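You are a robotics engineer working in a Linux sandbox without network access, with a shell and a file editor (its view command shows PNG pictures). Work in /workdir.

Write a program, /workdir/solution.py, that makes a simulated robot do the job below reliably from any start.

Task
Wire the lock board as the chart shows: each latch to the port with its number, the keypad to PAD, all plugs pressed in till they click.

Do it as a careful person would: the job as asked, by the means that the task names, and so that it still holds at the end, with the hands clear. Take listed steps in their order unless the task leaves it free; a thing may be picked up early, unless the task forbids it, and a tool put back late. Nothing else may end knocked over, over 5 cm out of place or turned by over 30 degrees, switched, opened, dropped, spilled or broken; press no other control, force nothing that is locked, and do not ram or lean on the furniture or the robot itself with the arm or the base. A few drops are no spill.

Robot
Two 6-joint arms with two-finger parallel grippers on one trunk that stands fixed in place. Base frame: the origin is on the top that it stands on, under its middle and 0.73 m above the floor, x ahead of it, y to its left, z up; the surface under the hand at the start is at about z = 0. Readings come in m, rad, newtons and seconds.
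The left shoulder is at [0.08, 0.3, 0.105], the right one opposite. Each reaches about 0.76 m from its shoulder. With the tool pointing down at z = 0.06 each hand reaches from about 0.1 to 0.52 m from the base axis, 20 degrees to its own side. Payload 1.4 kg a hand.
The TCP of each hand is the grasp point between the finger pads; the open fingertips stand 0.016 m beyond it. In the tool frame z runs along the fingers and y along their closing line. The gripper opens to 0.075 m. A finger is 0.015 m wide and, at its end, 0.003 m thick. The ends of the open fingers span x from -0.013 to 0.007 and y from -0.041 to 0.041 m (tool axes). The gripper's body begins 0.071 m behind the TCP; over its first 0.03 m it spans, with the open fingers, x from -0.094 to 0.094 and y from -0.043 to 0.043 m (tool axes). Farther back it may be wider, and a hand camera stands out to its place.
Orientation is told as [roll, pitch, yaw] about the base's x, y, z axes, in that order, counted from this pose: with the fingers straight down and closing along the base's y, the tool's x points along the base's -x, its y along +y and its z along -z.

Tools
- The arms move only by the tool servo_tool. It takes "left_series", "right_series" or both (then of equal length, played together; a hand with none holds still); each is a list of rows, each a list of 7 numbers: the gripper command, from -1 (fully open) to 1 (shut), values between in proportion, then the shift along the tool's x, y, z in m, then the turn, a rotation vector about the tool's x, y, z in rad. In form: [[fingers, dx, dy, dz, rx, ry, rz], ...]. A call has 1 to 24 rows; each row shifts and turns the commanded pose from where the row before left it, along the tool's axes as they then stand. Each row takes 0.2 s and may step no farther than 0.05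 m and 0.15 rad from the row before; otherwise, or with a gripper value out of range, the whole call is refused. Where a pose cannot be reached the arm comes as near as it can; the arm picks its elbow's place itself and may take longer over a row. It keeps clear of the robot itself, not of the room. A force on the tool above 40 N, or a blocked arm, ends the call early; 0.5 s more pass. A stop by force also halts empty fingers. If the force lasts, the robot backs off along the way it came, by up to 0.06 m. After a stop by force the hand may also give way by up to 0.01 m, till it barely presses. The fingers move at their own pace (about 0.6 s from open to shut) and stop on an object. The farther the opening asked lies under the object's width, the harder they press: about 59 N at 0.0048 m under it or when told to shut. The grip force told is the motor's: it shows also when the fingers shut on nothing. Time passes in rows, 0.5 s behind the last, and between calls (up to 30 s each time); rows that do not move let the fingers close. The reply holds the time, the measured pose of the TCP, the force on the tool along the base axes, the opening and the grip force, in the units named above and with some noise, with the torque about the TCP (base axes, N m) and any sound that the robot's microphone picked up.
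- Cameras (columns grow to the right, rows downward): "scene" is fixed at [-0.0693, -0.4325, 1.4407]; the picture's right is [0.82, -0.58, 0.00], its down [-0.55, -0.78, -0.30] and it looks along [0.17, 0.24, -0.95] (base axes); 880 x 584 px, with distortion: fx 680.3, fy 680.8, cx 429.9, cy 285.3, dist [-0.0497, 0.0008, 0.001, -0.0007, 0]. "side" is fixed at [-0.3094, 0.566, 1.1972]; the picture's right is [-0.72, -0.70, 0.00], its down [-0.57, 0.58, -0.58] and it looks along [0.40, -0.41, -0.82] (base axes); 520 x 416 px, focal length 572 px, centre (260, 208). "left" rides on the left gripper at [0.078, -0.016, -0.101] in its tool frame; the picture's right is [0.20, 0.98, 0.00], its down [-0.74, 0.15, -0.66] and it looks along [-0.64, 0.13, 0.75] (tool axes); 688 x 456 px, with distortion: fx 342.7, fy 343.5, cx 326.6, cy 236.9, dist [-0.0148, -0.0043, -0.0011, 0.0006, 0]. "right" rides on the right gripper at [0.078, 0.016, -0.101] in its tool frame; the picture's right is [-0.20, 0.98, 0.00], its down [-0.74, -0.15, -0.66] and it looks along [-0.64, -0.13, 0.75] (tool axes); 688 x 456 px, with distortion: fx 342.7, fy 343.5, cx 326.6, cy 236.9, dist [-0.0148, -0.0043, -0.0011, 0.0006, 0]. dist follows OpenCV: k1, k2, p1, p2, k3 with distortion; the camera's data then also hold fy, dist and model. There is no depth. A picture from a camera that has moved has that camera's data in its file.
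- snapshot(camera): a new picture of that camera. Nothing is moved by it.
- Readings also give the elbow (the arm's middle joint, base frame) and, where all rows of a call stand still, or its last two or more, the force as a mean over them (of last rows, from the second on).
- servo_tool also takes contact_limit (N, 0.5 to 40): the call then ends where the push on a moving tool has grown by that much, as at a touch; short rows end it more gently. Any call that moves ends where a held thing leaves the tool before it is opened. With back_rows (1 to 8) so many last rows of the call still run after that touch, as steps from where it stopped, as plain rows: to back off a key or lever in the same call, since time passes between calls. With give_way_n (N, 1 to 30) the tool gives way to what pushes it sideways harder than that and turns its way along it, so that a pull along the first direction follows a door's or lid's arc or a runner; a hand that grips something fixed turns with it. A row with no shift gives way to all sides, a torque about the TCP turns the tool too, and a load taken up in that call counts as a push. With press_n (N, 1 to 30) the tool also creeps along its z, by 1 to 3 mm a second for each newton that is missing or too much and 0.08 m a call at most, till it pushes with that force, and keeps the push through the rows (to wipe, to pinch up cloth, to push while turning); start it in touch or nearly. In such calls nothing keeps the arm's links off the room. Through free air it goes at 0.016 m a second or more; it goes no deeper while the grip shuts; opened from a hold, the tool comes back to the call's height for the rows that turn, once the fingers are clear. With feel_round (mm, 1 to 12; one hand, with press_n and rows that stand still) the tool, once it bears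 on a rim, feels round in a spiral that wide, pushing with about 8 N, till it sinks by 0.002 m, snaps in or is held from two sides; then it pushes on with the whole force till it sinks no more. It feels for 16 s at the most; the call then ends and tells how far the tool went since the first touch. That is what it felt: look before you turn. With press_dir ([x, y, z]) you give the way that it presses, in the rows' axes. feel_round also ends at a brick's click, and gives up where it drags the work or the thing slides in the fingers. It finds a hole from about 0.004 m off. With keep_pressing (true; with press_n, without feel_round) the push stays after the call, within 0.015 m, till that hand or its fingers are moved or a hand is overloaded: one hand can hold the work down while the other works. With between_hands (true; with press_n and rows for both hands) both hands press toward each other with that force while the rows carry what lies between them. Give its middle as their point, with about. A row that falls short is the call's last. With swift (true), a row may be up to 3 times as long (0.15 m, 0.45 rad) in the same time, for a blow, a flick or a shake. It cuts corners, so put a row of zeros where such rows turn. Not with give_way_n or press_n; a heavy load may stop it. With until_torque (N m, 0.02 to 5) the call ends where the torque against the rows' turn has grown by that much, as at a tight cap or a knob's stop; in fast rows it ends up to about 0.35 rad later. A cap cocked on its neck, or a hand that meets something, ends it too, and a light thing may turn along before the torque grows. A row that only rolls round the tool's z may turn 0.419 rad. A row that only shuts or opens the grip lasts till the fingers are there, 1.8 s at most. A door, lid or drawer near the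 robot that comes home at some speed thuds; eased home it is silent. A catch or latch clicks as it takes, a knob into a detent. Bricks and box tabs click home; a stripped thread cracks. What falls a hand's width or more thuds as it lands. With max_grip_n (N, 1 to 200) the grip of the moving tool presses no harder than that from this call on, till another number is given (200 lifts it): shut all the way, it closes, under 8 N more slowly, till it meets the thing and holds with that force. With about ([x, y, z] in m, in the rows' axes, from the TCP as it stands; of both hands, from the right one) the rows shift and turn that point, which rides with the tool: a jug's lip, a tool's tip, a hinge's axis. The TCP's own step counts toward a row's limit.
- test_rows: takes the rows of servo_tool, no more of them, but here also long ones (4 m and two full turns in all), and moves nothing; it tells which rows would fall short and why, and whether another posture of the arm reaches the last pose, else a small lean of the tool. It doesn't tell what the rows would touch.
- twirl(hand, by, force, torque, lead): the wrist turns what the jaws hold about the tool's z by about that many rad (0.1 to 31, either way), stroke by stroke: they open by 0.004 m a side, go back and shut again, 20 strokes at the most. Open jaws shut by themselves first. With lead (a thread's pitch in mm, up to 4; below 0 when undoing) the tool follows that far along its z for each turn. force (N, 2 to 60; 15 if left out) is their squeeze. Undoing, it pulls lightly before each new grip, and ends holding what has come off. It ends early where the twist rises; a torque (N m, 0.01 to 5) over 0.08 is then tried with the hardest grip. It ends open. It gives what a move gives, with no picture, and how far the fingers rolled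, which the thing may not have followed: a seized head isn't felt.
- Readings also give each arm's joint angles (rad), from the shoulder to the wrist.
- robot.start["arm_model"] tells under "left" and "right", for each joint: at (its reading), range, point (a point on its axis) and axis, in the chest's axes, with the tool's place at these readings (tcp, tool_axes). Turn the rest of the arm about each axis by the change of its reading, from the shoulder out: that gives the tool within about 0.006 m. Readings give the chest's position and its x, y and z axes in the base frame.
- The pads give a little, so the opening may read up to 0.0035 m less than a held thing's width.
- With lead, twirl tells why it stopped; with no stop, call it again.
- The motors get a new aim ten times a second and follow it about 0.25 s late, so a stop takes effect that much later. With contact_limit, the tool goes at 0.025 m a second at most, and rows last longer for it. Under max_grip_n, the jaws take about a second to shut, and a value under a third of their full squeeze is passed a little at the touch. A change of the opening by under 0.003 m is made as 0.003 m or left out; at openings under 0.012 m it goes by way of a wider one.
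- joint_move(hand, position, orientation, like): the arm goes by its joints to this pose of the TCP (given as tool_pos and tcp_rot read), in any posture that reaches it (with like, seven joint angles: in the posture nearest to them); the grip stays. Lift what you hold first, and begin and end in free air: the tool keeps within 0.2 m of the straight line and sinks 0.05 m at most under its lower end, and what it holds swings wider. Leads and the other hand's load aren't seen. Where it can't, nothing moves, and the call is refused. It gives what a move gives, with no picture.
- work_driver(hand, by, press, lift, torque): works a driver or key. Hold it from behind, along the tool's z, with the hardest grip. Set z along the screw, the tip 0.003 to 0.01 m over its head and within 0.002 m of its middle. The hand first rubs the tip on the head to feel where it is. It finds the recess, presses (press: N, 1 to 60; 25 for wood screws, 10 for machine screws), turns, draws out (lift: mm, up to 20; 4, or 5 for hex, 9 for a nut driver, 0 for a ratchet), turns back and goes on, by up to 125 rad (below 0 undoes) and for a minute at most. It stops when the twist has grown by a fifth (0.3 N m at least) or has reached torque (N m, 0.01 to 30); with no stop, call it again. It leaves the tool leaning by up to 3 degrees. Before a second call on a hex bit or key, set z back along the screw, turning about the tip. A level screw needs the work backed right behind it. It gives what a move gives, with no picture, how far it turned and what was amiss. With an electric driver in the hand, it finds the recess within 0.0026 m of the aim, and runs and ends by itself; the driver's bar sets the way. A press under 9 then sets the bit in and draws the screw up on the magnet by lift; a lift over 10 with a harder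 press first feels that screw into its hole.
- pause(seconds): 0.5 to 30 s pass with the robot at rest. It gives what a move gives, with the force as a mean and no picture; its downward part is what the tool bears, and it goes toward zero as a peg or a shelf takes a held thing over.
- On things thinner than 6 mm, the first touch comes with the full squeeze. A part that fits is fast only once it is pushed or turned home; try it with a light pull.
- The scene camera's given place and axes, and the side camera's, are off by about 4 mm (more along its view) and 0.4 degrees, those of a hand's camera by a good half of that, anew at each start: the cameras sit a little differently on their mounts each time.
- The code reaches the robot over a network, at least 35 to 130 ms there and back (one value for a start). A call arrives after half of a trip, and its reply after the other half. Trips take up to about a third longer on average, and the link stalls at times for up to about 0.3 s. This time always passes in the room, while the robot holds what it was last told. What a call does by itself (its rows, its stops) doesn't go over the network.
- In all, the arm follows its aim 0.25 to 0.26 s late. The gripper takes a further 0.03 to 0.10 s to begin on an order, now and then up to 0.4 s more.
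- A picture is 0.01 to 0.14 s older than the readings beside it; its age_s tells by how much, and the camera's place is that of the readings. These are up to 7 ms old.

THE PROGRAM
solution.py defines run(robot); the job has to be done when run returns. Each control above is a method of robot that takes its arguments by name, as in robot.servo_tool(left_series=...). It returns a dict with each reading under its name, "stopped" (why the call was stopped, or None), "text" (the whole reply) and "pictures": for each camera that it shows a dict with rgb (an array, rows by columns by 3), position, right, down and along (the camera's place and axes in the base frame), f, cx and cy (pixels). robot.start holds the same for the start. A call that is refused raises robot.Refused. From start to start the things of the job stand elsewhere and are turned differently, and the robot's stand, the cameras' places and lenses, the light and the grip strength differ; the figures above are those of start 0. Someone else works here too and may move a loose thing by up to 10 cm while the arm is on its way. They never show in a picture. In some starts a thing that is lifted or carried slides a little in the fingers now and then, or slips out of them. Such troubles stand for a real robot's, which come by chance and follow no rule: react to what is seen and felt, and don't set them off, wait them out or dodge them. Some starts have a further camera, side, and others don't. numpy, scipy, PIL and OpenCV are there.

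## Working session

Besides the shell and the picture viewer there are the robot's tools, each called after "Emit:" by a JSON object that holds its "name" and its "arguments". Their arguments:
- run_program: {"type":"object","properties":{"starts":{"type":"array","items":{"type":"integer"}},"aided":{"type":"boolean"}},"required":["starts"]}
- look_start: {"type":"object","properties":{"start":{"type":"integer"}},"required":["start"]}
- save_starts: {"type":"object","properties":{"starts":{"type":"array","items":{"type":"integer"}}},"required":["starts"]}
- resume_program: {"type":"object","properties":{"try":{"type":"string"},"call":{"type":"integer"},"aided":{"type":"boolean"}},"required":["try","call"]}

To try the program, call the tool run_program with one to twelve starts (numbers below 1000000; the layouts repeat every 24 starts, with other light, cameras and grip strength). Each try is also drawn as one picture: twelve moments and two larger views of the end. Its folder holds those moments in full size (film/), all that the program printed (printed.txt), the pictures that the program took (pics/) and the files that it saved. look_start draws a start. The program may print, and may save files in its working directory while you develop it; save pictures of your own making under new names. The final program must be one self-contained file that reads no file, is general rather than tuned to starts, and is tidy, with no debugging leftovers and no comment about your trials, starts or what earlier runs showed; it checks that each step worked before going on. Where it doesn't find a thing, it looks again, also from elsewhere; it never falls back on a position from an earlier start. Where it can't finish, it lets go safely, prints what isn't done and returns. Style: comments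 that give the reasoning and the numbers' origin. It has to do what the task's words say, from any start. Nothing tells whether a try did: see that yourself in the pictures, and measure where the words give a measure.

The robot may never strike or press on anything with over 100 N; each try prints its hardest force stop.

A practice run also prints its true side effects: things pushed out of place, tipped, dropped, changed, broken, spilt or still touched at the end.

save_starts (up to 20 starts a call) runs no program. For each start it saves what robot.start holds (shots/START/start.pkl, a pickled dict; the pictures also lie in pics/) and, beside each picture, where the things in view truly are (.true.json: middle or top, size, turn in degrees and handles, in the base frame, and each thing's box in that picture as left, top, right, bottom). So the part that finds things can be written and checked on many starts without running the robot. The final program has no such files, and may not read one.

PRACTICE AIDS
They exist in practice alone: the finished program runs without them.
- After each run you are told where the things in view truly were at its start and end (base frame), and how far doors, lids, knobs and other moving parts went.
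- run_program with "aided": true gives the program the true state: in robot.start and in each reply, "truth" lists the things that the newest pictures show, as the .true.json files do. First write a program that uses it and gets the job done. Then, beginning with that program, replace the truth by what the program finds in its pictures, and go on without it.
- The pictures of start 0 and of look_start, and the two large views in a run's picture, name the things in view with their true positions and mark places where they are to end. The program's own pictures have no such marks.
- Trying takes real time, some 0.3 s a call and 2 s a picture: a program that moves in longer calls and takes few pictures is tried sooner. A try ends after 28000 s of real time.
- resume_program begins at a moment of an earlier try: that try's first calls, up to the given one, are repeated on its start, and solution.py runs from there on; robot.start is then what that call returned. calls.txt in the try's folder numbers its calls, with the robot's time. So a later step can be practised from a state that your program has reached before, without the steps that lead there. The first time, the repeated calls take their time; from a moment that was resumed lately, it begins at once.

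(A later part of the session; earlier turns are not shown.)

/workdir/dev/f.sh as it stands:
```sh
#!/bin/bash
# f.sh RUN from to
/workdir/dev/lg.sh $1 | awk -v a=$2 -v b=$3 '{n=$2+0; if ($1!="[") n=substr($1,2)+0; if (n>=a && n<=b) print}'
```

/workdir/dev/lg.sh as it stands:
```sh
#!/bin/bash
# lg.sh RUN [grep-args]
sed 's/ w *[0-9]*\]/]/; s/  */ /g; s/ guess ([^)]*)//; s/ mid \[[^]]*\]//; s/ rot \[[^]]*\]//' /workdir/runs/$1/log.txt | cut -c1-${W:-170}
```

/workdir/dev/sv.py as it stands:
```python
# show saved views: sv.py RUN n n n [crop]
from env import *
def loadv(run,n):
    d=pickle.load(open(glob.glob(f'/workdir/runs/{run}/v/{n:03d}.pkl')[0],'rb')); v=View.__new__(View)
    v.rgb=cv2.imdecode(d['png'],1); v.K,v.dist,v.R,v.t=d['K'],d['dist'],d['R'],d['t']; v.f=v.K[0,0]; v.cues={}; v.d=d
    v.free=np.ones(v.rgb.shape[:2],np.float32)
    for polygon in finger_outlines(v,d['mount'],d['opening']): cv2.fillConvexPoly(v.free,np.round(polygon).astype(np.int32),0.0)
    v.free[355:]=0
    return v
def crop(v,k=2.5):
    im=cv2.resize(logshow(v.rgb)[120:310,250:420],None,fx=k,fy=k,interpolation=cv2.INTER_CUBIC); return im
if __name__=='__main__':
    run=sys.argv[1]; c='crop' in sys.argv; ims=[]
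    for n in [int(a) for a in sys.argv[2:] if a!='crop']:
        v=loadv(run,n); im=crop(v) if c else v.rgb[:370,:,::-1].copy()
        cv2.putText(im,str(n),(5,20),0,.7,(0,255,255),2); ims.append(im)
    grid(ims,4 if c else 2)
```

```bash
cd /workdir; W=130 dev/f.sh 035_start11 564 660 | grep -v "hang\|best of 1: [89]\|best of 1: 1[0-9]\.. .\[-[0-9]*\. \|stands True" | head -90; cd dev; python3 sv.py 035_start11 161 162 163 164 165 166
```

```text
[ 566 815.0] v161 left [-94.5 47.4 162.7] f89 t-30 r0 marks 17 d[0.9 0.9 0.2] 
[ 566 815.0] stands False [-165. -97. 31.] dz 0.0 q0.00
[ 566 815.0] stands False [-42. -28. 31.] dz 0.2 q0.65
[ 569 821.9] v162 left [-116.8 -15.6 181.5] f-120 t44 r0 marks 17 d[-0.2 0.3 1.6] 
[ 569 821.9] stands False [-165. -97. 31.] dz 0.0 q0.00
[ 569 821.9] stands False [-42. -28. 31.] dz 0.0 q0.00
[ 571 826.7] v163 left [-272.4 -37.4 154.8] f150 t-29 r-1 marks 26 d[-0.6 0.3 -2.5] 
[ 571 826.7] stands False [-165. -97. 31.] dz -6.0 q0.14
[ 571 826.7] stands False [-42. -28. 31.] dz 0.3 q0.46
[ 573 829.0] v164 left [-151.9 30.1 160.1] f149 t-30 r0 marks 26 d[-1.2 -1.6 1.1] 
[ 573 829.0] stands False [-42. -28. 31.] dz 0.1 q0.38
[ 576 835.9] v165 left [-88.1 -23.2 150. ] f1 t30 r0 marks 13 d[ 0.4 0.6 -1.5] 
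[ 576 835.9] stands False [-42. -28. 31.] dz 5.5 q0.56
[ 578 837.5] v166 left [-138.6 -23.6 177.6] f-0 t45 r-0 marks 17 d[-0.3 -0.1 -2.2] 
[ 578 837.5] stands False [-42. -28. 31.] dz 1.5 q0.55
[ 578 837.5] === CONNECT blue keypad PAD
[ 580 839.2] v167 left [-125.7 -37.7 154.5] f-0 t30 r0 marks 12 d[-2.1 0.1 -0.6] 
[ 580 839.2] plugs (0.1s) b[-151.6 -102.9 19.8] hd171 tl65 y0.9 q0.54
[ 582 843.8] v168 left [-78.6 83.1 163.3] f90 t-29 r0 marks 17 d[ 0.4 -1.4 1.7] 
[ 582 843.8] plugs (0.5s) b[-152.8 -126.5 16.3] hd146 tl67 y0.3 q0.70; b[-34.9 -71. 10.9] hd-59 tl88 y0.8 q0.52
[ 582 843.8] trace None steps 48 misfit 0.87 last [-192.9 -228.1 17.9] zmax 71
[ 582 843.8] END b[-152.8 -126.5 16.3] hd146 tl67 y0.3 q0.70
[ 582 843.8] best of 1: inf
[ 582 843.8] LAYOUT PAD keypad
[ 582 843.8] best of 1: 1.9 b[-82. 0. 31.] hd0 tl0 y0.0 q1.00 left [-82. 5.3 39.1] f90 t-25 r0
[ 584 866.5] v169 left [-83.6 35.5 83.6] f91 t-25 r-1 marks 16 d[2.5 0.8 0.5] 
[ 584 866.5] track b[-82. 0. 31.] hd0 tl0 y0.0 q1.00 
[ 584 866.5] grasp 1.8 [-82. 5.3 39.1] f90 t-25 r0 (x-1.4 y0.0 z9.6 a25 n) 0.032
[ 586 868.2] v170 left [-83.8 16.1 46.7] f90 t-25 r-0 marks 11 d[1. 0.2 0.3] 
[ 586 868.2] track b[-82. 0. 31.] hd0 tl0 y0.0 q1.00 
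[ 593 878.1] !! servo_tool heard pop stopped None
[ 593 878.1] bear [ 0. 0. 10.] aim [-82. 0. 18.] got [-72.6 -10.6 51.6] F [ 4.8 -7.2 1.6]
[ 595 879.0] v171 left [-77.7 -1.8 87.9] f90 t-29 r3 marks 21 d[-0.2 0.6 -0.2] 
[ 595 879.0] held (x-1.4 y-0.2 z-2.1 a25) q0.49 open 14.2/56.9 tip [-76.9 -3.7 65.5] 
[ 595 879.0] held (x-0.9 y-0.4 z-2.9 a24) q0.53 open 14.2/56.9 tip [-77.1 -3.4 66. ] 
[ 598 887.6] cp source [-260. -50. 2.]
[ 598 887.6] RECOVER <run_path>.Setback: the plug can't be pushed in as it is held
[ 604 896.5] === CONNECT red port 6 latch 6
[ 606 897.7] v172 left [-175.5 62.5 194.2] f90 t-30 r-0 marks 24 d[0.3 0.2 0.7] 
[ 606 897.7] plugs (0.5s) r[-37.6 -34.1 25.1] hd122 tl7 y0.1 q0.77; r[ 145.9 -249.1 12. ] hd93 tl77 y0.4 q0.58; r[ 129.5 -162. 15.
[ 609 904.8] v173 left [-118.2 -15.9 181.8] f-120 t44 r1 marks 18 d[-0.5 0.4 0.5] 
[ 609 904.8] plugs (0.0s) 
[ 609 904.8] trace None steps 48 misfit 0.96 last [ -9.4 -130.9 16. ] zmax 88
[ 611 910.4] v174 left [-209.1 -57.6 146.9] f120 t-30 r-1 marks 18 d[-0.2 -0. -1.2] 
[ 611 910.4] plugs (0.6s) r[-20.9 -34.1 19. ] hd163 tl47 y0.2 q0.71; r[ -16.5 -225.2 8.1] hd-42 tl90 y0.0 q0.46
[ 611 910.4] trace None steps 48 misfit 1.45 last [ 4.4 -87.7 4.8] zmax 92
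[ 614 920.8] v175 right [ -77.7 -161.9 148.9] f60 t44 r-0 marks 15 d[-0.3 -1.3 -0.1] 
[ 614 920.8] plugs (0.3s) r[-40.7 -24.1 24. ] hd-121 tl2 y0.0 q0.89
[ 614 920.8] trace r[-40.7 -24.1 24. ] hd-121 tl2 y0.0 q0.89 steps 50 misfit 1.81 last [-39.5 -28.3 60.8] zmax 86
[ 616 925.9] v176 right [-160.5 -139.2 144.7] f150 t0 r0 marks 22 d[ 0.9 -0.2 -0.1] 
[ 616 925.9] plugs (0.3s) r[-35.5 -25.9 22.7] hd177 tl8 y0.0 q0.73; r[ -61.4 -164.6 20. ] hd-27 tl37 y0.6 q0.40
[ 616 925.9] trace r[-40.7 -24.1 24. ] hd-121 tl2 y0.0 q0.89 steps 52 misfit 1.25 last [-45.1 -24.5 46.4] zmax 82
[ 616 925.9] END r[-40.7 -24.1 24. ] hd-121 tl2 y0.0 q0.89
[ 616 925.9] best of 1: 2.3 r[-40.7 -24.1 24. ] hd-121 tl2 y0.0 q0.89 right [-44.2 -23.8 33. ] f180 t-14 r-2
[ 618 930.1] v177 right [-55.7 -24.1 85.5] f-180 t-14 r-2 marks 15 d[-0.1 -0.9 0. ] 
[ 618 930.1] plugs (0.1s) r[-40.1 -28.8 28.8] hd145 tl4 y0.0 q0.84
[ 618 930.1] track r[-40.1 -28.8 28.8] hd145 tl4 y0.0 q0.84 
[ 618 930.1] grasp 1.5 [-43.3 -29.2 37.9] f-178 t-12 r2 (x-1.3 y0.0 z9.5 a15) 0.032
[ 620 931.8] v178 right [-46.1 -29.9 55.7] f-178 t-12 r2 marks 11 d[-0.4 0.8 0.1] 
[ 620 931.8] track r[-40.5 -28.6 29.4] hd138 tl2 y0.0 q0.80 
[ 624 937.8] !! servo_tool heard pop stopped None
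[ 625 937.8] v179 right [-45.2 -30.3 86.6] f-178 t-11 r2 marks 14 d[-0.4 0.5 -0.9] 
[ 625 937.8] held (x-0.1 y-0.2 z2.5 a4 n) q0.53 open 13.1/56.8 tip [-41.6 -29.6 62.3] 
[ 625 937.8] held (x0.3 y-0.1 z2.0 a2 n) q0.52 open 13.1/56.8 tip [-41.7 -29.6 62.8] 
[ 625 937.8] cp source [-40.7 -24.1 24. ]
[ 625 937.8] INSERT port 6 (x-0.1 y-0.2 z2.5 a4 n) facing 240
[ 627 941.3] v180 right [-34.9 -34.4 70.8] f-120 t-3 r1 marks 13 d[ 0.8 -0.5 -0.3] 
[ 627 941.3] held (x-1.6 y0.3 z3.6 a11 n) q0.49 open 13.1/57.0 tip [-35.9 -35. 45.5] 
[ 627 941.3] held (x-2.9 y-0.1 z5.0 a16 n) q0.48 open 13.1/57.0 tip [-35.9 -35.9 44.5] 
[ 628 944.6] land [-35.6 -31.7 18.1] F [0.4 0.3 9.2]
[ 629 944.6] v181 right [-36.2 -34.1 44.1] f-120 t-11 r-0 marks 10 d[ 0.2 -0.4 0.8] TIP [-35.3 -32.1 18.9]
[ 629 944.6] held (x-2.9 y-0.0 z5.6 a13 n) q0.66 open 13.1/56.6 tip [-34.7 -31.7 17.2] 
[ 629 944.6] GAUGED (x-2.5 y0.1 z4.7 a13 n) tip [-35.1 -32.1 18. ]
[ 630 947.9] land [-42.5 -27.8 14.8] F [3.3 1.7 7.9]
[ 631 947.9] v182 right [-43.9 -31.3 40.5] f-120 t-13 r0 marks 10 d[ 0.2 -0.3 -0.3] TIP [-42.4 -28.1 14.5]
[ 632 949.5] !! servo_tool heard snap stopped None
[ 632 949.5] bear [ -0. -0. -18.] aim [-42. -28. 9.] got [-43.1 -28.8 7.5] F [-1.1 -0.2 21.1]
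[ 638 955.7] v183 right [ -69.3 -105.9 147. ] f-150 t-15 r0 marks 19 d[-1. 1.8 0.3] 
[ 638 955.7] stands False [ 0. 28. 31.] dz 0.3 q0.82
[ 638 955.7] stands False [ -98. -150. 31.] dz 0.0 q0.00
[ 640 960.6] v184 right [-44.6 41.9 147. ] f-30 t30 r1 marks 21 d[-0.9 -0.7 -1.6] 
[ 640 960.6] stands False [ 0. 28. 31.] dz 4.4 q0.79
[ 642 962.3] v185 right [-16.2 31.4 159.4] f-30 t15 r-0 marks 22 d[-1.6 0.9 -0.7] 
[ 642 962.3] === CONNECT blue PAD None
[ 642 962.3] best of 1: 18.0 b[-152.8 -126.5 16.3] hd146 tl67 y0.3 q0.70 right [-147. -126.3 29.4] f-78 t15 r23
[ 644 966.3] v186 right [-128.6 -106.9 77.1] f-78 t15 r23 marks 14 d[ 0.7 1.5 -0.9] 
[ 644 966.3] plugs (0.0s) 
[ 644 966.3] RECOVER <run_path>.Setback: the plug is no longer where it was
[ 645 967.8] === CONNECT blue PAD None
[ 645 967.8] best of 0: inf
```

View /workdir/dev/t.png

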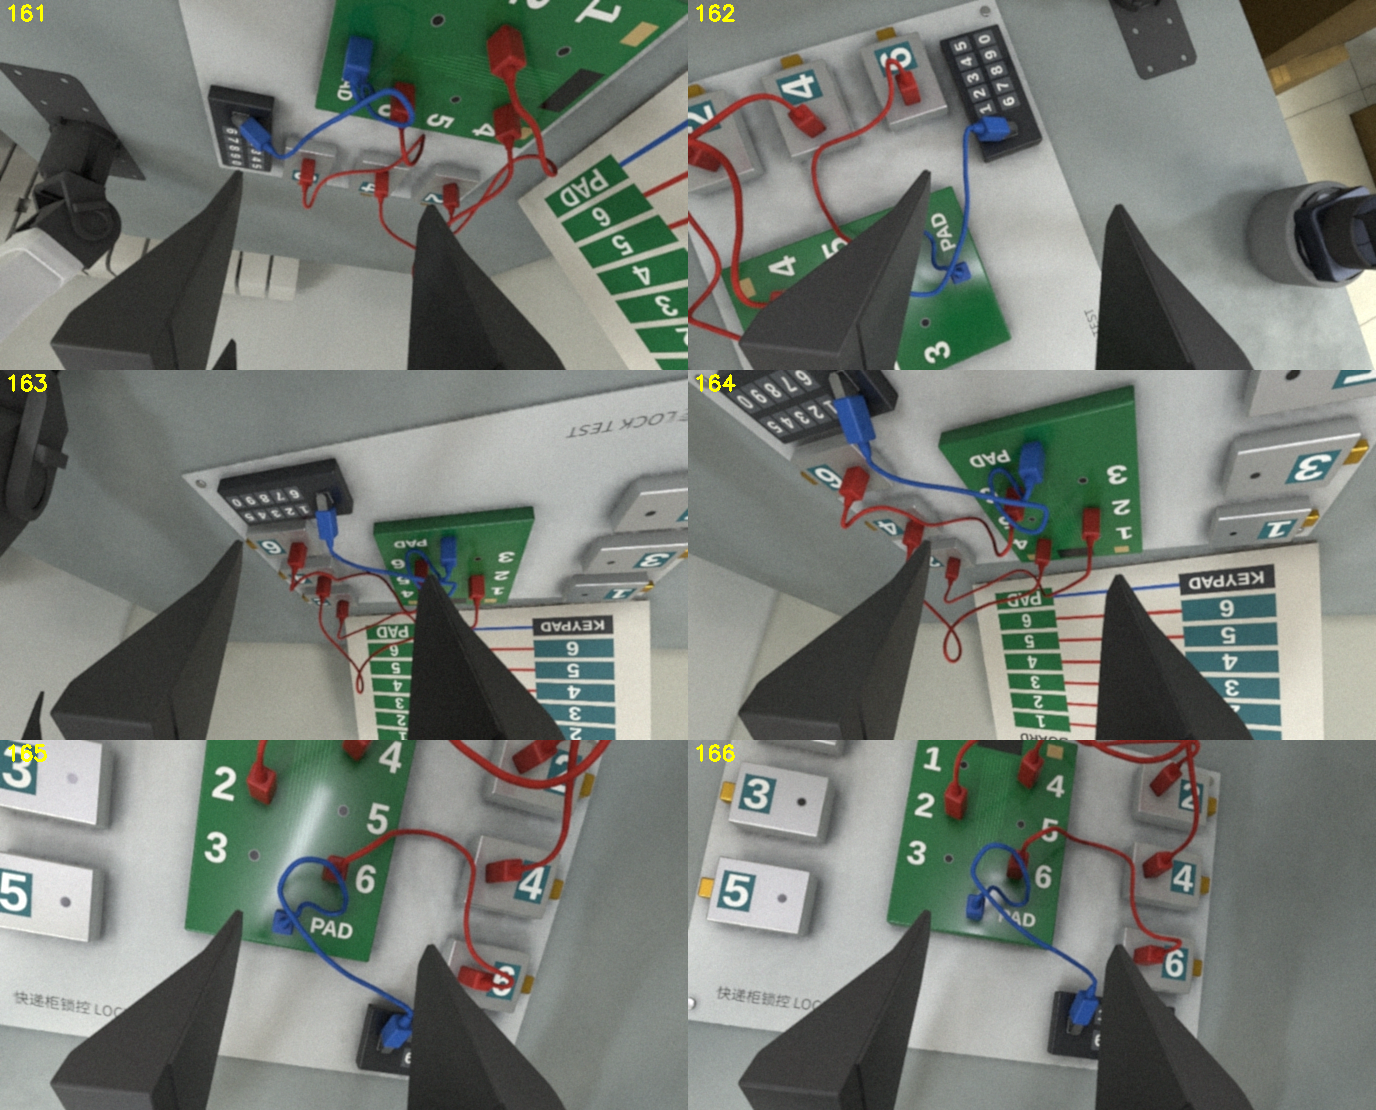

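```bash
cd /workdir; wc -l src/*.py; cat src/70_job.py
```

```text
   138 src/10_base.py
   305 src/20_plate.py
   283 src/30_plug.py
    58 src/33_cord.py
    58 src/35_fingers.py
   250 src/40_arm.py
   206 src/50_room.py
   170 src/60_plan.py
   547 src/70_job.py
    10 src/90_run.py
  2025 total
# ---------------------------------------------------------------------------
# The job
# ---------------------------------------------------------------------------

HIGH, LOW = 0.16, 0.10          # the TCP's height on its way: over the cords, or with a lead that is tied
SURE = 0.6                      # the share of a plug's outline that has to agree; a cord reaches 0.57
TRIES = 12                      # for each socket
LIGHT_GRIP = 1.5                # N: holds a plug, yet lets 2 to 4 N at its nose turn it


def off_ray(view, through, point):
    """How far a point lies from the line of sight through another."""
    return norm(np.cross(point - view.t, through - view.t)) / norm(through - view.t)


def among(place, places):
    return any(norm(place - other) < 0.015 for other in places)


def around(*places):
    return np.vstack([place + ring(0.035, 0)[::2] for place in places])


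class Job:
    def __init__(self, robot):
        self.robot = robot
        self.arms = {hand: Arm(robot, hand) for hand in SIDE}
        self.room = None
        self.active = None          # the arm that is away from its rest
        self.spots = []             # where the scene camera sees red or blue that no hand has looked at
        self.spares = []            # the unused leads' plugs, as they lay when the last lead was taken
        self.taken_from = None      # the pose at which the plug in the hand was taken
        self.sighted = set()        # the hands that have found themselves by the plate
        self.tries = dict.fromkeys(SOCKETS, 0)
        self.laid_out = set()       # the sockets for which a free end has been laid out

    # -- getting about

    def prepare(self):
        """Find the plate and clear the view."""
        self.room = Room(find_plate(self.robot.start["pictures"])[0], self.arms)
        for arm in sorted(self.arms.values(), key=lambda arm: -self.room.route(arm, self.room.rest(arm), HIGH)[1]):
            self.park(arm)
        pictures = self.robot.snapshot(camera="scene")["pictures"]
        self.room.plate, score = find_plate({**self.robot.start["pictures"], **pictures})
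        if score < PLATE_MATCH:
            raise Setback("the lock board is not in sight")
        self.room.chart = find_chart(View(pictures["scene"]), self.room.plate)
        self.note_spots(View(pictures["scene"]))

    def overview(self):
        return View(self.robot.snapshot(camera="scene")["pictures"]["scene"])

    def note_spots(self, view):
        self.spots = []
        for kind in SHAPE:
            depth = cv2.distanceTransform((view.colour(kind) > 0).astype(np.uint8), cv2.DIST_L2, 5)
            rows, cols = np.nonzero((depth >= cv2.dilate(depth, np.ones((5, 5)))) & (depth > 1.9) & (depth < 7))
            if len(rows):
                rays = view.rays(np.c_[cols, rows])
                places = view.t + rays * (0.007 - view.t[2]) / rays[:, 2:]
                self.spots += [(kind, place) for place in places if self.room.on_bench(place)]

    def travel(self, arm, pose, height):
        goal = arm.joints_for(*pose)
        arm.check_reach([goal])
        self.go(arm, goal, height)

    def go(self, arm, goal, height):
        joints, gap = self.room.route(arm, goal, height)
        if gap < 0:
            # No lean clears that line, so go by way of the rest, where the arm is drawn in.
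            between = self.room.rest(arm)
            between[0] = arm.q[0]
            arm.through(self.room.route(arm, between, height)[0])
            joints, _ = self.room.route(arm, goal, height)
        arm.through(joints)

    def park(self, arm):
        arm.open_to(FULL_OPENING)
        self.go(arm, self.room.rest(arm), HIGH)

    def use(self, arm):
        """Only one arm is out at a time. Before its first work it finds itself by the plate."""
        if self.active not in (None, arm):
            self.park(self.active)
        self.active = arm
        earlier = []
        while arm.hand not in self.sighted:
            _, pose, ray = self.room.viewpoint(arm, around(self.room.plate.point(-20, 50 * SIDE[arm.hand])), earlier)
            if pose is None or len(earlier) > 4:
                raise Setback(f"the {arm.hand} hand does not see the plate")
            earlier.append(ray)
            self.travel(arm, pose, HIGH)
            if arm.sight_plate(arm.picture(), self.room.plate):
                self.sighted.add(arm.hand)

    def look(self, arm):
        view = arm.picture()
        arm.sight_plate(view, self.room.plate)
        return view

    # -- finding plugs

    def look_at(self, points, earlier):
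        """A picture of those points by the hand that gets there best, from a new side."""
        options = [(*self.room.viewpoint(arm, points, earlier), arm) for arm in self.arms.values()]
        _, pose, ray, arm = min(options, key=lambda option: option[0] + 1.5 * (option[3] is not self.active))
        if pose is None:
            return None
        earlier.append(ray)
        self.use(arm)
        arm.open_to(FULL_OPENING)
        self.travel(arm, pose, HIGH)
        return self.look(arm)

    def loose_in(self, view, kind, centre, radius, level=0.012):
        """The plugs near `centre` that are in no socket."""
        seated = [plug.place for plug in self.room.seated.values() if plug.kind == kind]

        def wanted(place):
            return norm(place - centre) < radius and all(off_ray(view, place, other) > 0.009 for other in seated)

        return [plug for plug in plugs_in(view, kind, wanted, level)
                if plug.quality > SURE and -0.015 < plug.place[2] < 0.1 and self.room.on_bench(plug.place)
                and not among(plug.place, seated)]

    def remember(self, view, kind, centre, radius):
        """Bring the list of loose plugs up to date for the part of the bench that the view shows well."""
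        def shown(place):
            return (norm(place - centre) < radius and norm(place - view.t) < 0.42
                    and view.shows(place + 0.02 * CORNERS * [1, 1, 0]).all())

        def better(new):
            """A partly hidden plug may seem to stand on end; then an earlier, clearer fit counts."""
            same = [old for old in self.room.loose if old.kind == kind and off_ray(view, new.place, old.place) < 0.01]
            return new if new.flat else max([new, *same], key=lambda plug: plug.quality)

        found = [better(new) for new in self.loose_in(view, kind, centre, radius)]
        self.room.loose = [old for old in self.room.loose if old.kind != kind or not shown(old.place)
                           and all(norm(old.place - new.place) > 0.025 for new in found)] + found
        self.spots = [(colour, place) for colour, place in self.spots if colour != kind or not shown(place)]

    def best_of(self, plugs, socket):
        """Cost, Planner and Grasp: the cheapest way to get one of the plugs into the socket."""
        plate, best = self.room.plate, (np.inf, None, None)
        hole = plate.point(*SOCKETS[socket])
        for plug in sorted(plugs, key=lambda plug: norm(plug.place - hole)):
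            # A plug that is left behind near the chart tends to be dragged against it.
            left = max([plate.local(other.place)[0] - 75 for other in plugs if are_mates(plug, other)] + [0])
            for arm in self.arms.values():
                extra = 12 * norm(plug.place - hole) + 0.06 * left + 0.5 * (arm is not self.active)
                planner = Planner(self.room, arm, plug.kind, socket, plug.place)
                cost, grasp = planner.grasp(plug, best[0] - extra)
                best = min(best, (cost + extra, planner, grasp), key=first)
        return best

    def find_spare(self, kind, socket):
        """Planner and Grasp for the best plug of an unused lead."""
        plate, hole = self.room.plate, self.room.plate.point(*SOCKETS[socket])
        side = np.sign(SOCKETS[socket][1])
        beside = [plate.point(x, s * y, -11) for s in (side, -side) for y in (290, 460) for x in (-200, 0)]
        earlier = []
        for search in range(2 + len(beside)):
            if search == 1:
                self.rest()
                self.note_spots(self.overview())
            while True:
                spots = [place for colour, place in self.spots
                         if colour == kind and (search > 0 or plate.local(place)[1] * side > 0)]
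                if not spots:
                    break
                near = min(spots, key=lambda place: norm(place - hole))
                group = [place for place in spots if norm(place - near) < 0.2]
                target = (np.min(group, 0) + np.max(group, 0)) / 2
                view = self.look_at(np.array(group), [])
                self.spots = [spot for spot in self.spots if spot[1] is not near]
                if view:
                    self.remember(view, kind, target, 0.3)
            view = self.look_at(around(beside[search - 2]), earlier) if search > 1 else None
            if view:
                self.remember(view, kind, beside[search - 2], 0.3)
            best = self.best_of([plug for plug in self.room.loose if plug.kind == kind], socket)
            if best[1]:
                return best[1:]
        raise Setback(f"no {kind} lead is in reach for {socket}")

    def follow_cord(self, anchor):
        """The free plug on the cord of a seated one, or None."""
        def near(place):
            return norm(place - anchor.place) < 0.34

        kind, views, earlier, stale = anchor.kind, [], [], list(self.room.loose)
        spares = [plug.place for plug in self.spares if plug.kind == kind]
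        # The free end has trailed along from where the lead lay, and mostly ends within 0.2 m.
        back = (anchor.source - anchor.place) * [1, 1, 0]
        points = around(anchor.place, anchor.place + 0.04 * UP + 0.06 * anchor.trail,
                        anchor.place * [1, 1, 0] + back * 0.18 / max(norm(back), 0.18))
        for looks in range(6):
            view = self.look_at(points, earlier)
            if view:
                views = views[-2:] + [view]
                self.remember(view, kind, anchor.place, 0.36)
            if len(views) < 2:
                continue
            ends = [plug for plug in self.room.loose if plug.kind == kind and near(plug.place)]
            end, cord, misfit = trace_cord(views, self.room.plate, anchor, ends)
            if end and misfit < 1 + 0.1 * looks:
                return end
            # Where cords cross, the trace may go astray. But if all unused leads are seen to lie
            # as before, the one other plug is the end.
            others = [plug for plug in ends if not among(plug.place, spares)]
            seen = [plug.place for plug in self.room.loose if plug not in stale]
            unsure = [place for place in spares if near(place) and not among(place, seen)]
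            unsure += [place for colour, place in self.spots if colour == kind and near(place)]
            if len(others) == 1 and not unsure:
                return others[0]
            if others and looks % 2:
                points = around(anchor.place, *unsure, *[plug.place for plug in others])
            else:
                points = around(*cord[::12], cord[-1])
        return None

    def track(self, view, plug):
        """The same plug in a new picture."""
        if plug in self.room.seated.values():
            return plug
        others = [other.place for other in self.room.loose if other is not plug]
        seen = [either_side(view, refine_plug(view, plug.kind, plug.pose, plug.flat))]
        if seen[0].quality < 0.78:
            seen += [new for new in self.loose_in(view, plug.kind, plug.place, 0.06, plug.place[2])
                     if all(norm(new.place - other) > min(0.015, norm(new.place - plug.place)) for other in others)]
        new = max(seen, key=lambda new: new.quality - 4 * norm(new.place - plug.place))
        self.room.loose = [other for other in self.room.loose if other is not plug]
        if new.quality < 0.5:
            raise Setback("the plug is no longer where it was")
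        self.room.loose.append(new)
        return new

    # -- handling a plug

    def approach(self, planner, grasp):
        """Close in on a plug with a new look at each stage; gives the Grasp as revised, and its pose."""
        arm, plug = planner.arm, grasp.plug
        self.use(arm)
        arm.open_to(PICK_OPENINGS[0])
        self.travel(arm, backed(grasp.pose(plug), 0.055), HIGH)
        near = 0                                # how many looks were taken from just over the plug
        for looks in range(8):
            plug = self.track(self.look(arm), plug)
            if not looks or not grasp.suits(plug):
                grasp = planner.grasp(plug, near=grasp.axes)[1] or grasp
            if not grasp.suits(plug):
                raise Setback("the plug can't be taken as it lies")
            pose = grasp.pose(plug)
            turn = norm(rot_vector(arm.pose[1].T @ pose[1]))
            off = norm((pose[1].T @ (arm.at(GRIP) - pose[0]) - GRIP)[:2]) + 0.015 * turn
            if off > (0.016 if near else 0.025) or turn > 0.6:
                arm.move(backed(arm.pose, 0.02))
                self.travel(arm, backed(pose, 0.055), LOW)
                near = 0
            elif near and off < grasp.opening / 2 - 0.0085 + 0.002 * (near - 1):
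                return grasp, pose
            else:
                arm.open_to(grasp.opening)
                arm.move(*[backed(pose, by) for by in ((0.018,) if near else (0.03, 0.018))], step=0.012)
                near += 1
        raise Setback("the plug keeps moving")

    def pick(self, planner, grasp):
        """Take a plug and lift it, out of its socket if it is in one; gives it as held."""
        arm, room = planner.arm, self.room
        grasp, pose = self.approach(planner, grasp)
        seated = grasp.plug in room.seated.values()
        arm.move(backed(pose, 0.007), pose, step=0.008)
        arm.settle(pose, GRIP, 0.002, 1)
        # A finger that meets something fixed at full speed strikes it hard; under 8 N they shut slowly.
        arm.open_to(0)
        for squeeze in (7, 15, 30, 200) if seated else (7, 200):
            arm.wait(max_grip_n=squeeze)
        self.taken_from = pose
        room.loose = [other for other in room.loose
                      if norm(other.place - arm.at(GRIP)) > 0.015 and not are_mates(grasp.plug, other)]
        self.check_grip(arm)
        if seated:
            # It comes out at 9 N.
            arm.bear([shifted(pose, 0.012 * UP)], grasp.held.tip, 10 * UP, 4)
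            room.seated = {socket: plug for socket, plug in room.seated.items() if plug is not grasp.plug}
            arm.heard = ""
        arm.through([room.raised(arm, pose[0][2] + 0.05)])
        # The pads give by 1 mm for 59 N; the body's sides measure 14 and 15 mm.
        across = arm.opening + arm.squeeze / 59000 > 0.0144
        return self.see_held(arm, Held(planner.kind, across, grasp.held.place, grasp.held.angle), 0.006, 0.45)

    @staticmethod
    def check_grip(arm):
        if not 0.0122 < arm.opening < 0.0157:
            raise Setback("the fingers hold no plug by its body")

    def see_held(self, arm, guess, shift=0.003, turn=0.2):
        self.check_grip(arm)
        view = self.look(arm).seen_from(arm.mount)
        held, quality = fit_held(view, guess, shift, turn)
        if quality < 0.6:
            held, quality = max((held, quality), fit_held(view, guess, 0.009, 0.7), key=lambda fit: fit[1])
        if quality < 0.4:
            raise Setback("the plug sits badly in the fingers")
        return held

    def turn(self, arm, turn, height):
        """Turn the plug in the fingers against a wall, step by step; gives it as then held."""
        self.travel(arm, shifted(turn.pose(turn.held, turn.held, 0.004), 0.022 * UP), height)
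        held, force = self.see_held(arm, turn.held), 4.0
        for _ in range(7):
            left = turn.sense * (held.angle - turn.angle)
            # The farther the plug has slid, the less the pads hold it, and a last step may push it out.
            if left < np.radians(6 if norm(held.place - GRIP) < 0.007 else 14) or force > 10:
                break
            aim = turned(held, held.angle - turn.sense * left / np.ceil(left / np.radians(25)))
            start = turn.pose(held, aim, 0.004)
            arm.move(shifted(start, 0.016 * UP), start, step=0.012, max_grip_n=LIGHT_GRIP)
            arm.settle(start, held.tip, 0.002, 2)
            arm.bear([turn.pose(held, aim), turn.pose(aim, aim)], held.tip, force * turn.way)
            # The wall hides the plug's front, so the look is taken over it.
            clear = shifted(arm.pose, -0.003 * turn.way)
            arm.move(clear, shifted(clear, 0.018 * UP))
            held = self.see_held(arm, turned(held, (held.angle + 2 * aim.angle) / 3), 0.004, 0.35)
            # A step that falls short by a radian's 30 mm at the hand lacks 9 N, at the arm's 0.3 N/mm.
            force += 7 * turn.sense * (held.angle - aim.angle)
        if left > np.radians(20):
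            self.room.failed.append(arm.pose)
        arm.move(shifted(arm.pose, 0.012 * UP), max_grip_n=200)
        return held

    def gauged(self, arm, held):
        """The plug that stands on the board's level, seen anew.

        A picture tells the line of sight to it well but its distance only to 1.5 mm. Weighed
        against the arm's 0.7 mm in height, a tip that seems 1 mm too high is 1 mm farther off.
        """
        held = self.see_held(arm, held)
        sight, down = (held.place - arm.mount[1]) / norm(held.place - arm.mount[1]), -arm.pose[1][2]
        high = np.clip(arm.at(held.tip)[2] - TOP, -0.006, 0.006)
        return held.at(held.place + high * (sight + (1 - sight @ down) * down), held.angle)

    def enter(self, arm, held, facing, hole, aside):
        """Stand the plug beside the socket, then on it, each time corrected by the last miss.

        Gives the plug as held once its tip has sunk into the socket's mouth, else None.
        """
        pose = upright_pose(held, facing, hole + aside)
        landing, above = arm.joints_for(*pose), arm.joints_for(*shifted(pose, 0.014 * UP))
        arm.check_reach([landing, above])
        descent = landing - above
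        arm.land(landing, descent, held.tip)
        held, aim = self.gauged(arm, held), hole
        # What is left in doubt is mostly the distance from the camera, so the search runs that way.
        search = iter([(-2.5, 0), (2.5, 0), (0, 2.2), (0, -2.2), (-4.5, 0), (4.5, 0)] * 2)
        for attempt in range(9):
            goal = arm.joints_for(*upright_pose(held, facing, np.r_[aim[:2], arm.at(held.tip)[2]]))
            arm.check_reach([goal])
            landing = landing + goal - arm.q
            arm.land(landing, descent, held.tip)
            self.look(arm)
            tip = arm.at(held.tip)
            if tip[2] < TOP - 0.0009 and norm((tip - hole)[:2]) < 0.006:
                return held
            if norm((tip - aim)[:2]) < 0.0013:
                aim = hole + rot_z(facing)[:, :2] @ next(search) / 1000
        return None

    def push(self, arm, held, facing, hole):
        """Push the plug home in steps of force; tells whether it clicked."""
        clicks = arm.heard.count("snap")
        # A plug snaps in at 15 to 22 N, 9 mm deep; from about 27 N on it slides in the fingers.
        for force in (18, 26):
            arm.bear([upright_pose(held, facing, hole - 0.009 * UP)], held.tip, -force * UP, 4)
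            if arm.heard.count("snap") > clicks:
                break
        arm.send([(arm.command + arm.q) / 2, arm.q])
        return arm.heard.count("snap") > clicks

    def insert(self, arm, socket, held, facing, height):
        hole = self.room.plate.point(*SOCKETS[socket])
        # The flat to touch lies clear of the socket: beside a round one, along a blue one, off the keys.
        aside = 0.009 * heading(facing + np.pi / 2) if held.kind == "red" else 0.014 * self.room.plate.R[:, 0]
        self.travel(arm, upright_pose(held, facing, hole + aside + 0.03 * UP), height)
        for side in (1, -1, 1):
            held = self.see_held(arm, held)
            entered = self.enter(arm, held, facing, hole, side * aside)
            if entered and self.push(arm, entered, facing, hole):
                return
            arm.move(shifted(arm.pose, 0.02 * UP), step=0.005)
        raise Setback(f"the plug does not click into {socket}")

    def release(self, arm):
        arm.open_to(RELEASE_OPENING)
        for _ in range(3):
            arm.wait(2, max_grip_n=200)
            if arm.opening > 0.022:
                break
        self.taken_from = None
        arm.move(shifted(arm.pose, 0.02 * UP), backed(shifted(arm.pose, 0.02 * UP), 0.025), step=0.015)
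        # A cord may be looped round the fingers. It slips off as they rise, but not once they are wide open.
        arm.through([self.room.raised(arm, HIGH - 0.02)])

    def lay_out(self, tied, socket):
        """Bring a free end that is out of sight or reach to where it can be taken for `socket`.

        The lead is pulled out of `tied`, lifted till it hangs, let down on open ground and plugged in again.
        """
        anchor = self.room.seated[tied]
        _, planner, grasp = self.best_of([anchor], tied)
        if planner is None:
            raise Setback(f"the plug in {tied} can't be taken out")
        arm, (places, clear), options = planner.arm, self.room.open_ground(), []
        ways = (places - planner.hole) * [1, 1, 0]
        far = np.linalg.norm(ways, axis=1)
        # The plug comes down within about 40 mm of the aim, and lies with its nose away from the socket.
        worth = np.where((0.11 < far) & (far < 0.19), np.minimum(clear, 0.05), -1)
        for _ in range(8):
            k = worth.argmax()
            # The lead hangs 0.27 m long: it passes over the other cords from 0.39 m and lies down from 0.25 m.
            joints = self.room.hanging(arm, places[k], (0.39, 0.32, 0.25))
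            if joints:
                pose = lying(*places[k, :2], np.arctan2(ways[k, 1], ways[k, 0]), places[k, 2] + 0.007)
                cost = min(self.best_of([Plug(anchor.kind, pose, 1.0)], socket)[0], 20)
                options.append((cost - 150 * worth[k], places[k], joints))
            worth[np.linalg.norm(places - places[k], axis=1) < 0.05] = -1
        if not options:
            raise Setback("there is no room to lay the lead out")
        _, planner.source, joints = min(options, key=first)
        held = self.pick(planner, grasp)
        self.go(arm, joints[0], 0.39)
        arm.wait(8)
        arm.ramp(joints[1:], [4, 4])
        self.seat(planner, tied, held, LOW)

    def connect(self, kind, socket, tied):
        """Put a plug into the socket: a new lead's, or the free end of the one in the socket `tied`."""
        if tied:
            end = self.follow_cord(self.room.seated[tied]) if self.tries[socket] % 4 else None
            cost, planner, grasp = self.best_of([end] if end else [], socket)
            # A grasp that barely fits is worth the risk only once the lead has been laid out.
            if cost > (25 if socket in self.laid_out else 13):
                self.laid_out.add(socket)
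                return self.lay_out(tied, socket)
        else:
            planner, grasp = self.find_spare(kind, socket)
        held = self.pick(planner, grasp)
        if not tied:
            self.spares = list(self.room.loose)
        return self.seat(planner, socket, held, LOW if tied else HIGH)

    def seat(self, planner, socket, held, height):
        arm, kind = planner.arm, planner.kind
        planner.obstacles = self.room.obstacles(arm)
        for turns in itertools.count():
            _, turn, facing = planner.way(held)
            if facing is None or turn and turns == 3:
                raise Setback("the plug can't be pushed in as it is held")
            if turn is None:
                break
            held = self.turn(arm, turn, height)
            height = LOW
        self.insert(arm, socket, held, facing, height)
        seated = Plug(kind, (tool_axes(facing), planner.hole + SHAPE[kind].half[2] * UP), 1.0)
        seated.trail, seated.source = -heading(facing), planner.source
        self.room.seated[socket], self.room.failed, self.taken_from = seated, [], None
        self.release(arm)

    # -- the work as a whole

    def inspect(self):
        """Look at the seated plugs, and strike off those that three looks do not find home."""
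        for arm in self.arms.values():
            arm.heard = ""
        unseen = list(self.room.seated)
        while unseen:
            socket, earlier = unseen[0], []
            while socket in unseen and len(earlier) < 3:
                places = np.array([self.room.seated[other].place for other in unseen])
                near = np.linalg.norm(places - places[0], axis=1) < (0.01 if earlier else 0.17)
                view = self.look_at(around(*places[near]), earlier)
                if view is None:
                    raise Setback(f"no hand can look at {socket}")
                unseen = [other for other in unseen if not stands(view, self.room.seated[other])]
            if socket in unseen:
                print("The plug has come out of", socket)
                unseen.remove(socket)
                del self.room.seated[socket]

    def rest(self):
        if self.active:
            self.park(self.active)
        self.active = None

    def put_back(self):
        """Bring a plug that the hand still holds down to where it was taken."""
        arm, pose, self.taken_from = self.active, self.taken_from, None
        if pose:
            self.spots += [(kind, pose[0]) for kind in SHAPE]
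        if pose and arm.opening > 0.005:
            arm.wait(max_grip_n=200)
            self.travel(arm, backed(pose, 0.055), LOW)
            arm.move(backed(pose, 0.02))

    def attempt(self, step, *args):
        """Do a step. If anything goes wrong in it, free the hand, so that the work can go on."""
        try:
            step(*args)
        except Exception as why:
            print("Setback:", why)
            self.recover()

    def recover(self):
        if self.active:
            self.room.failed.append(self.active.pose)
            for step in (self.put_back, lambda: self.release(self.active)):
                with contextlib.suppress(Setback, self.robot.Refused):
                    step()

    def next_step(self):
        """Kind of lead, socket, and the socket of its other end if that is in; a begun lead goes first."""
        seated = self.room.seated
        for kind, a, b in sorted(WIRING, key=lambda lead: not any(end in seated for end in lead[1:])):
            # A lead that will not go in by one end is begun by the other.
            for socket, other in sorted(((a, b), (b, a)), key=lambda ends: self.tries[ends[0]] // 4):
                if socket not in seated:
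                    return kind, socket, other if other in seated else None
        return None

    def work(self):
        """Wire lead after lead until a last look finds all plugs home, or a socket has had its tries."""
        inspected = False
        while True:
            step = self.next_step()
            if any("pop" in arm.heard for arm in self.arms.values()) or not step and not inspected:
                self.attempt(self.inspect)
                inspected = True
            elif step and self.tries[step[1]] < TRIES:
                self.tries[step[1]] += 1
                self.attempt(self.connect, *step)
                inspected = False
            else:
                break
        self.attempt(self.rest)
```

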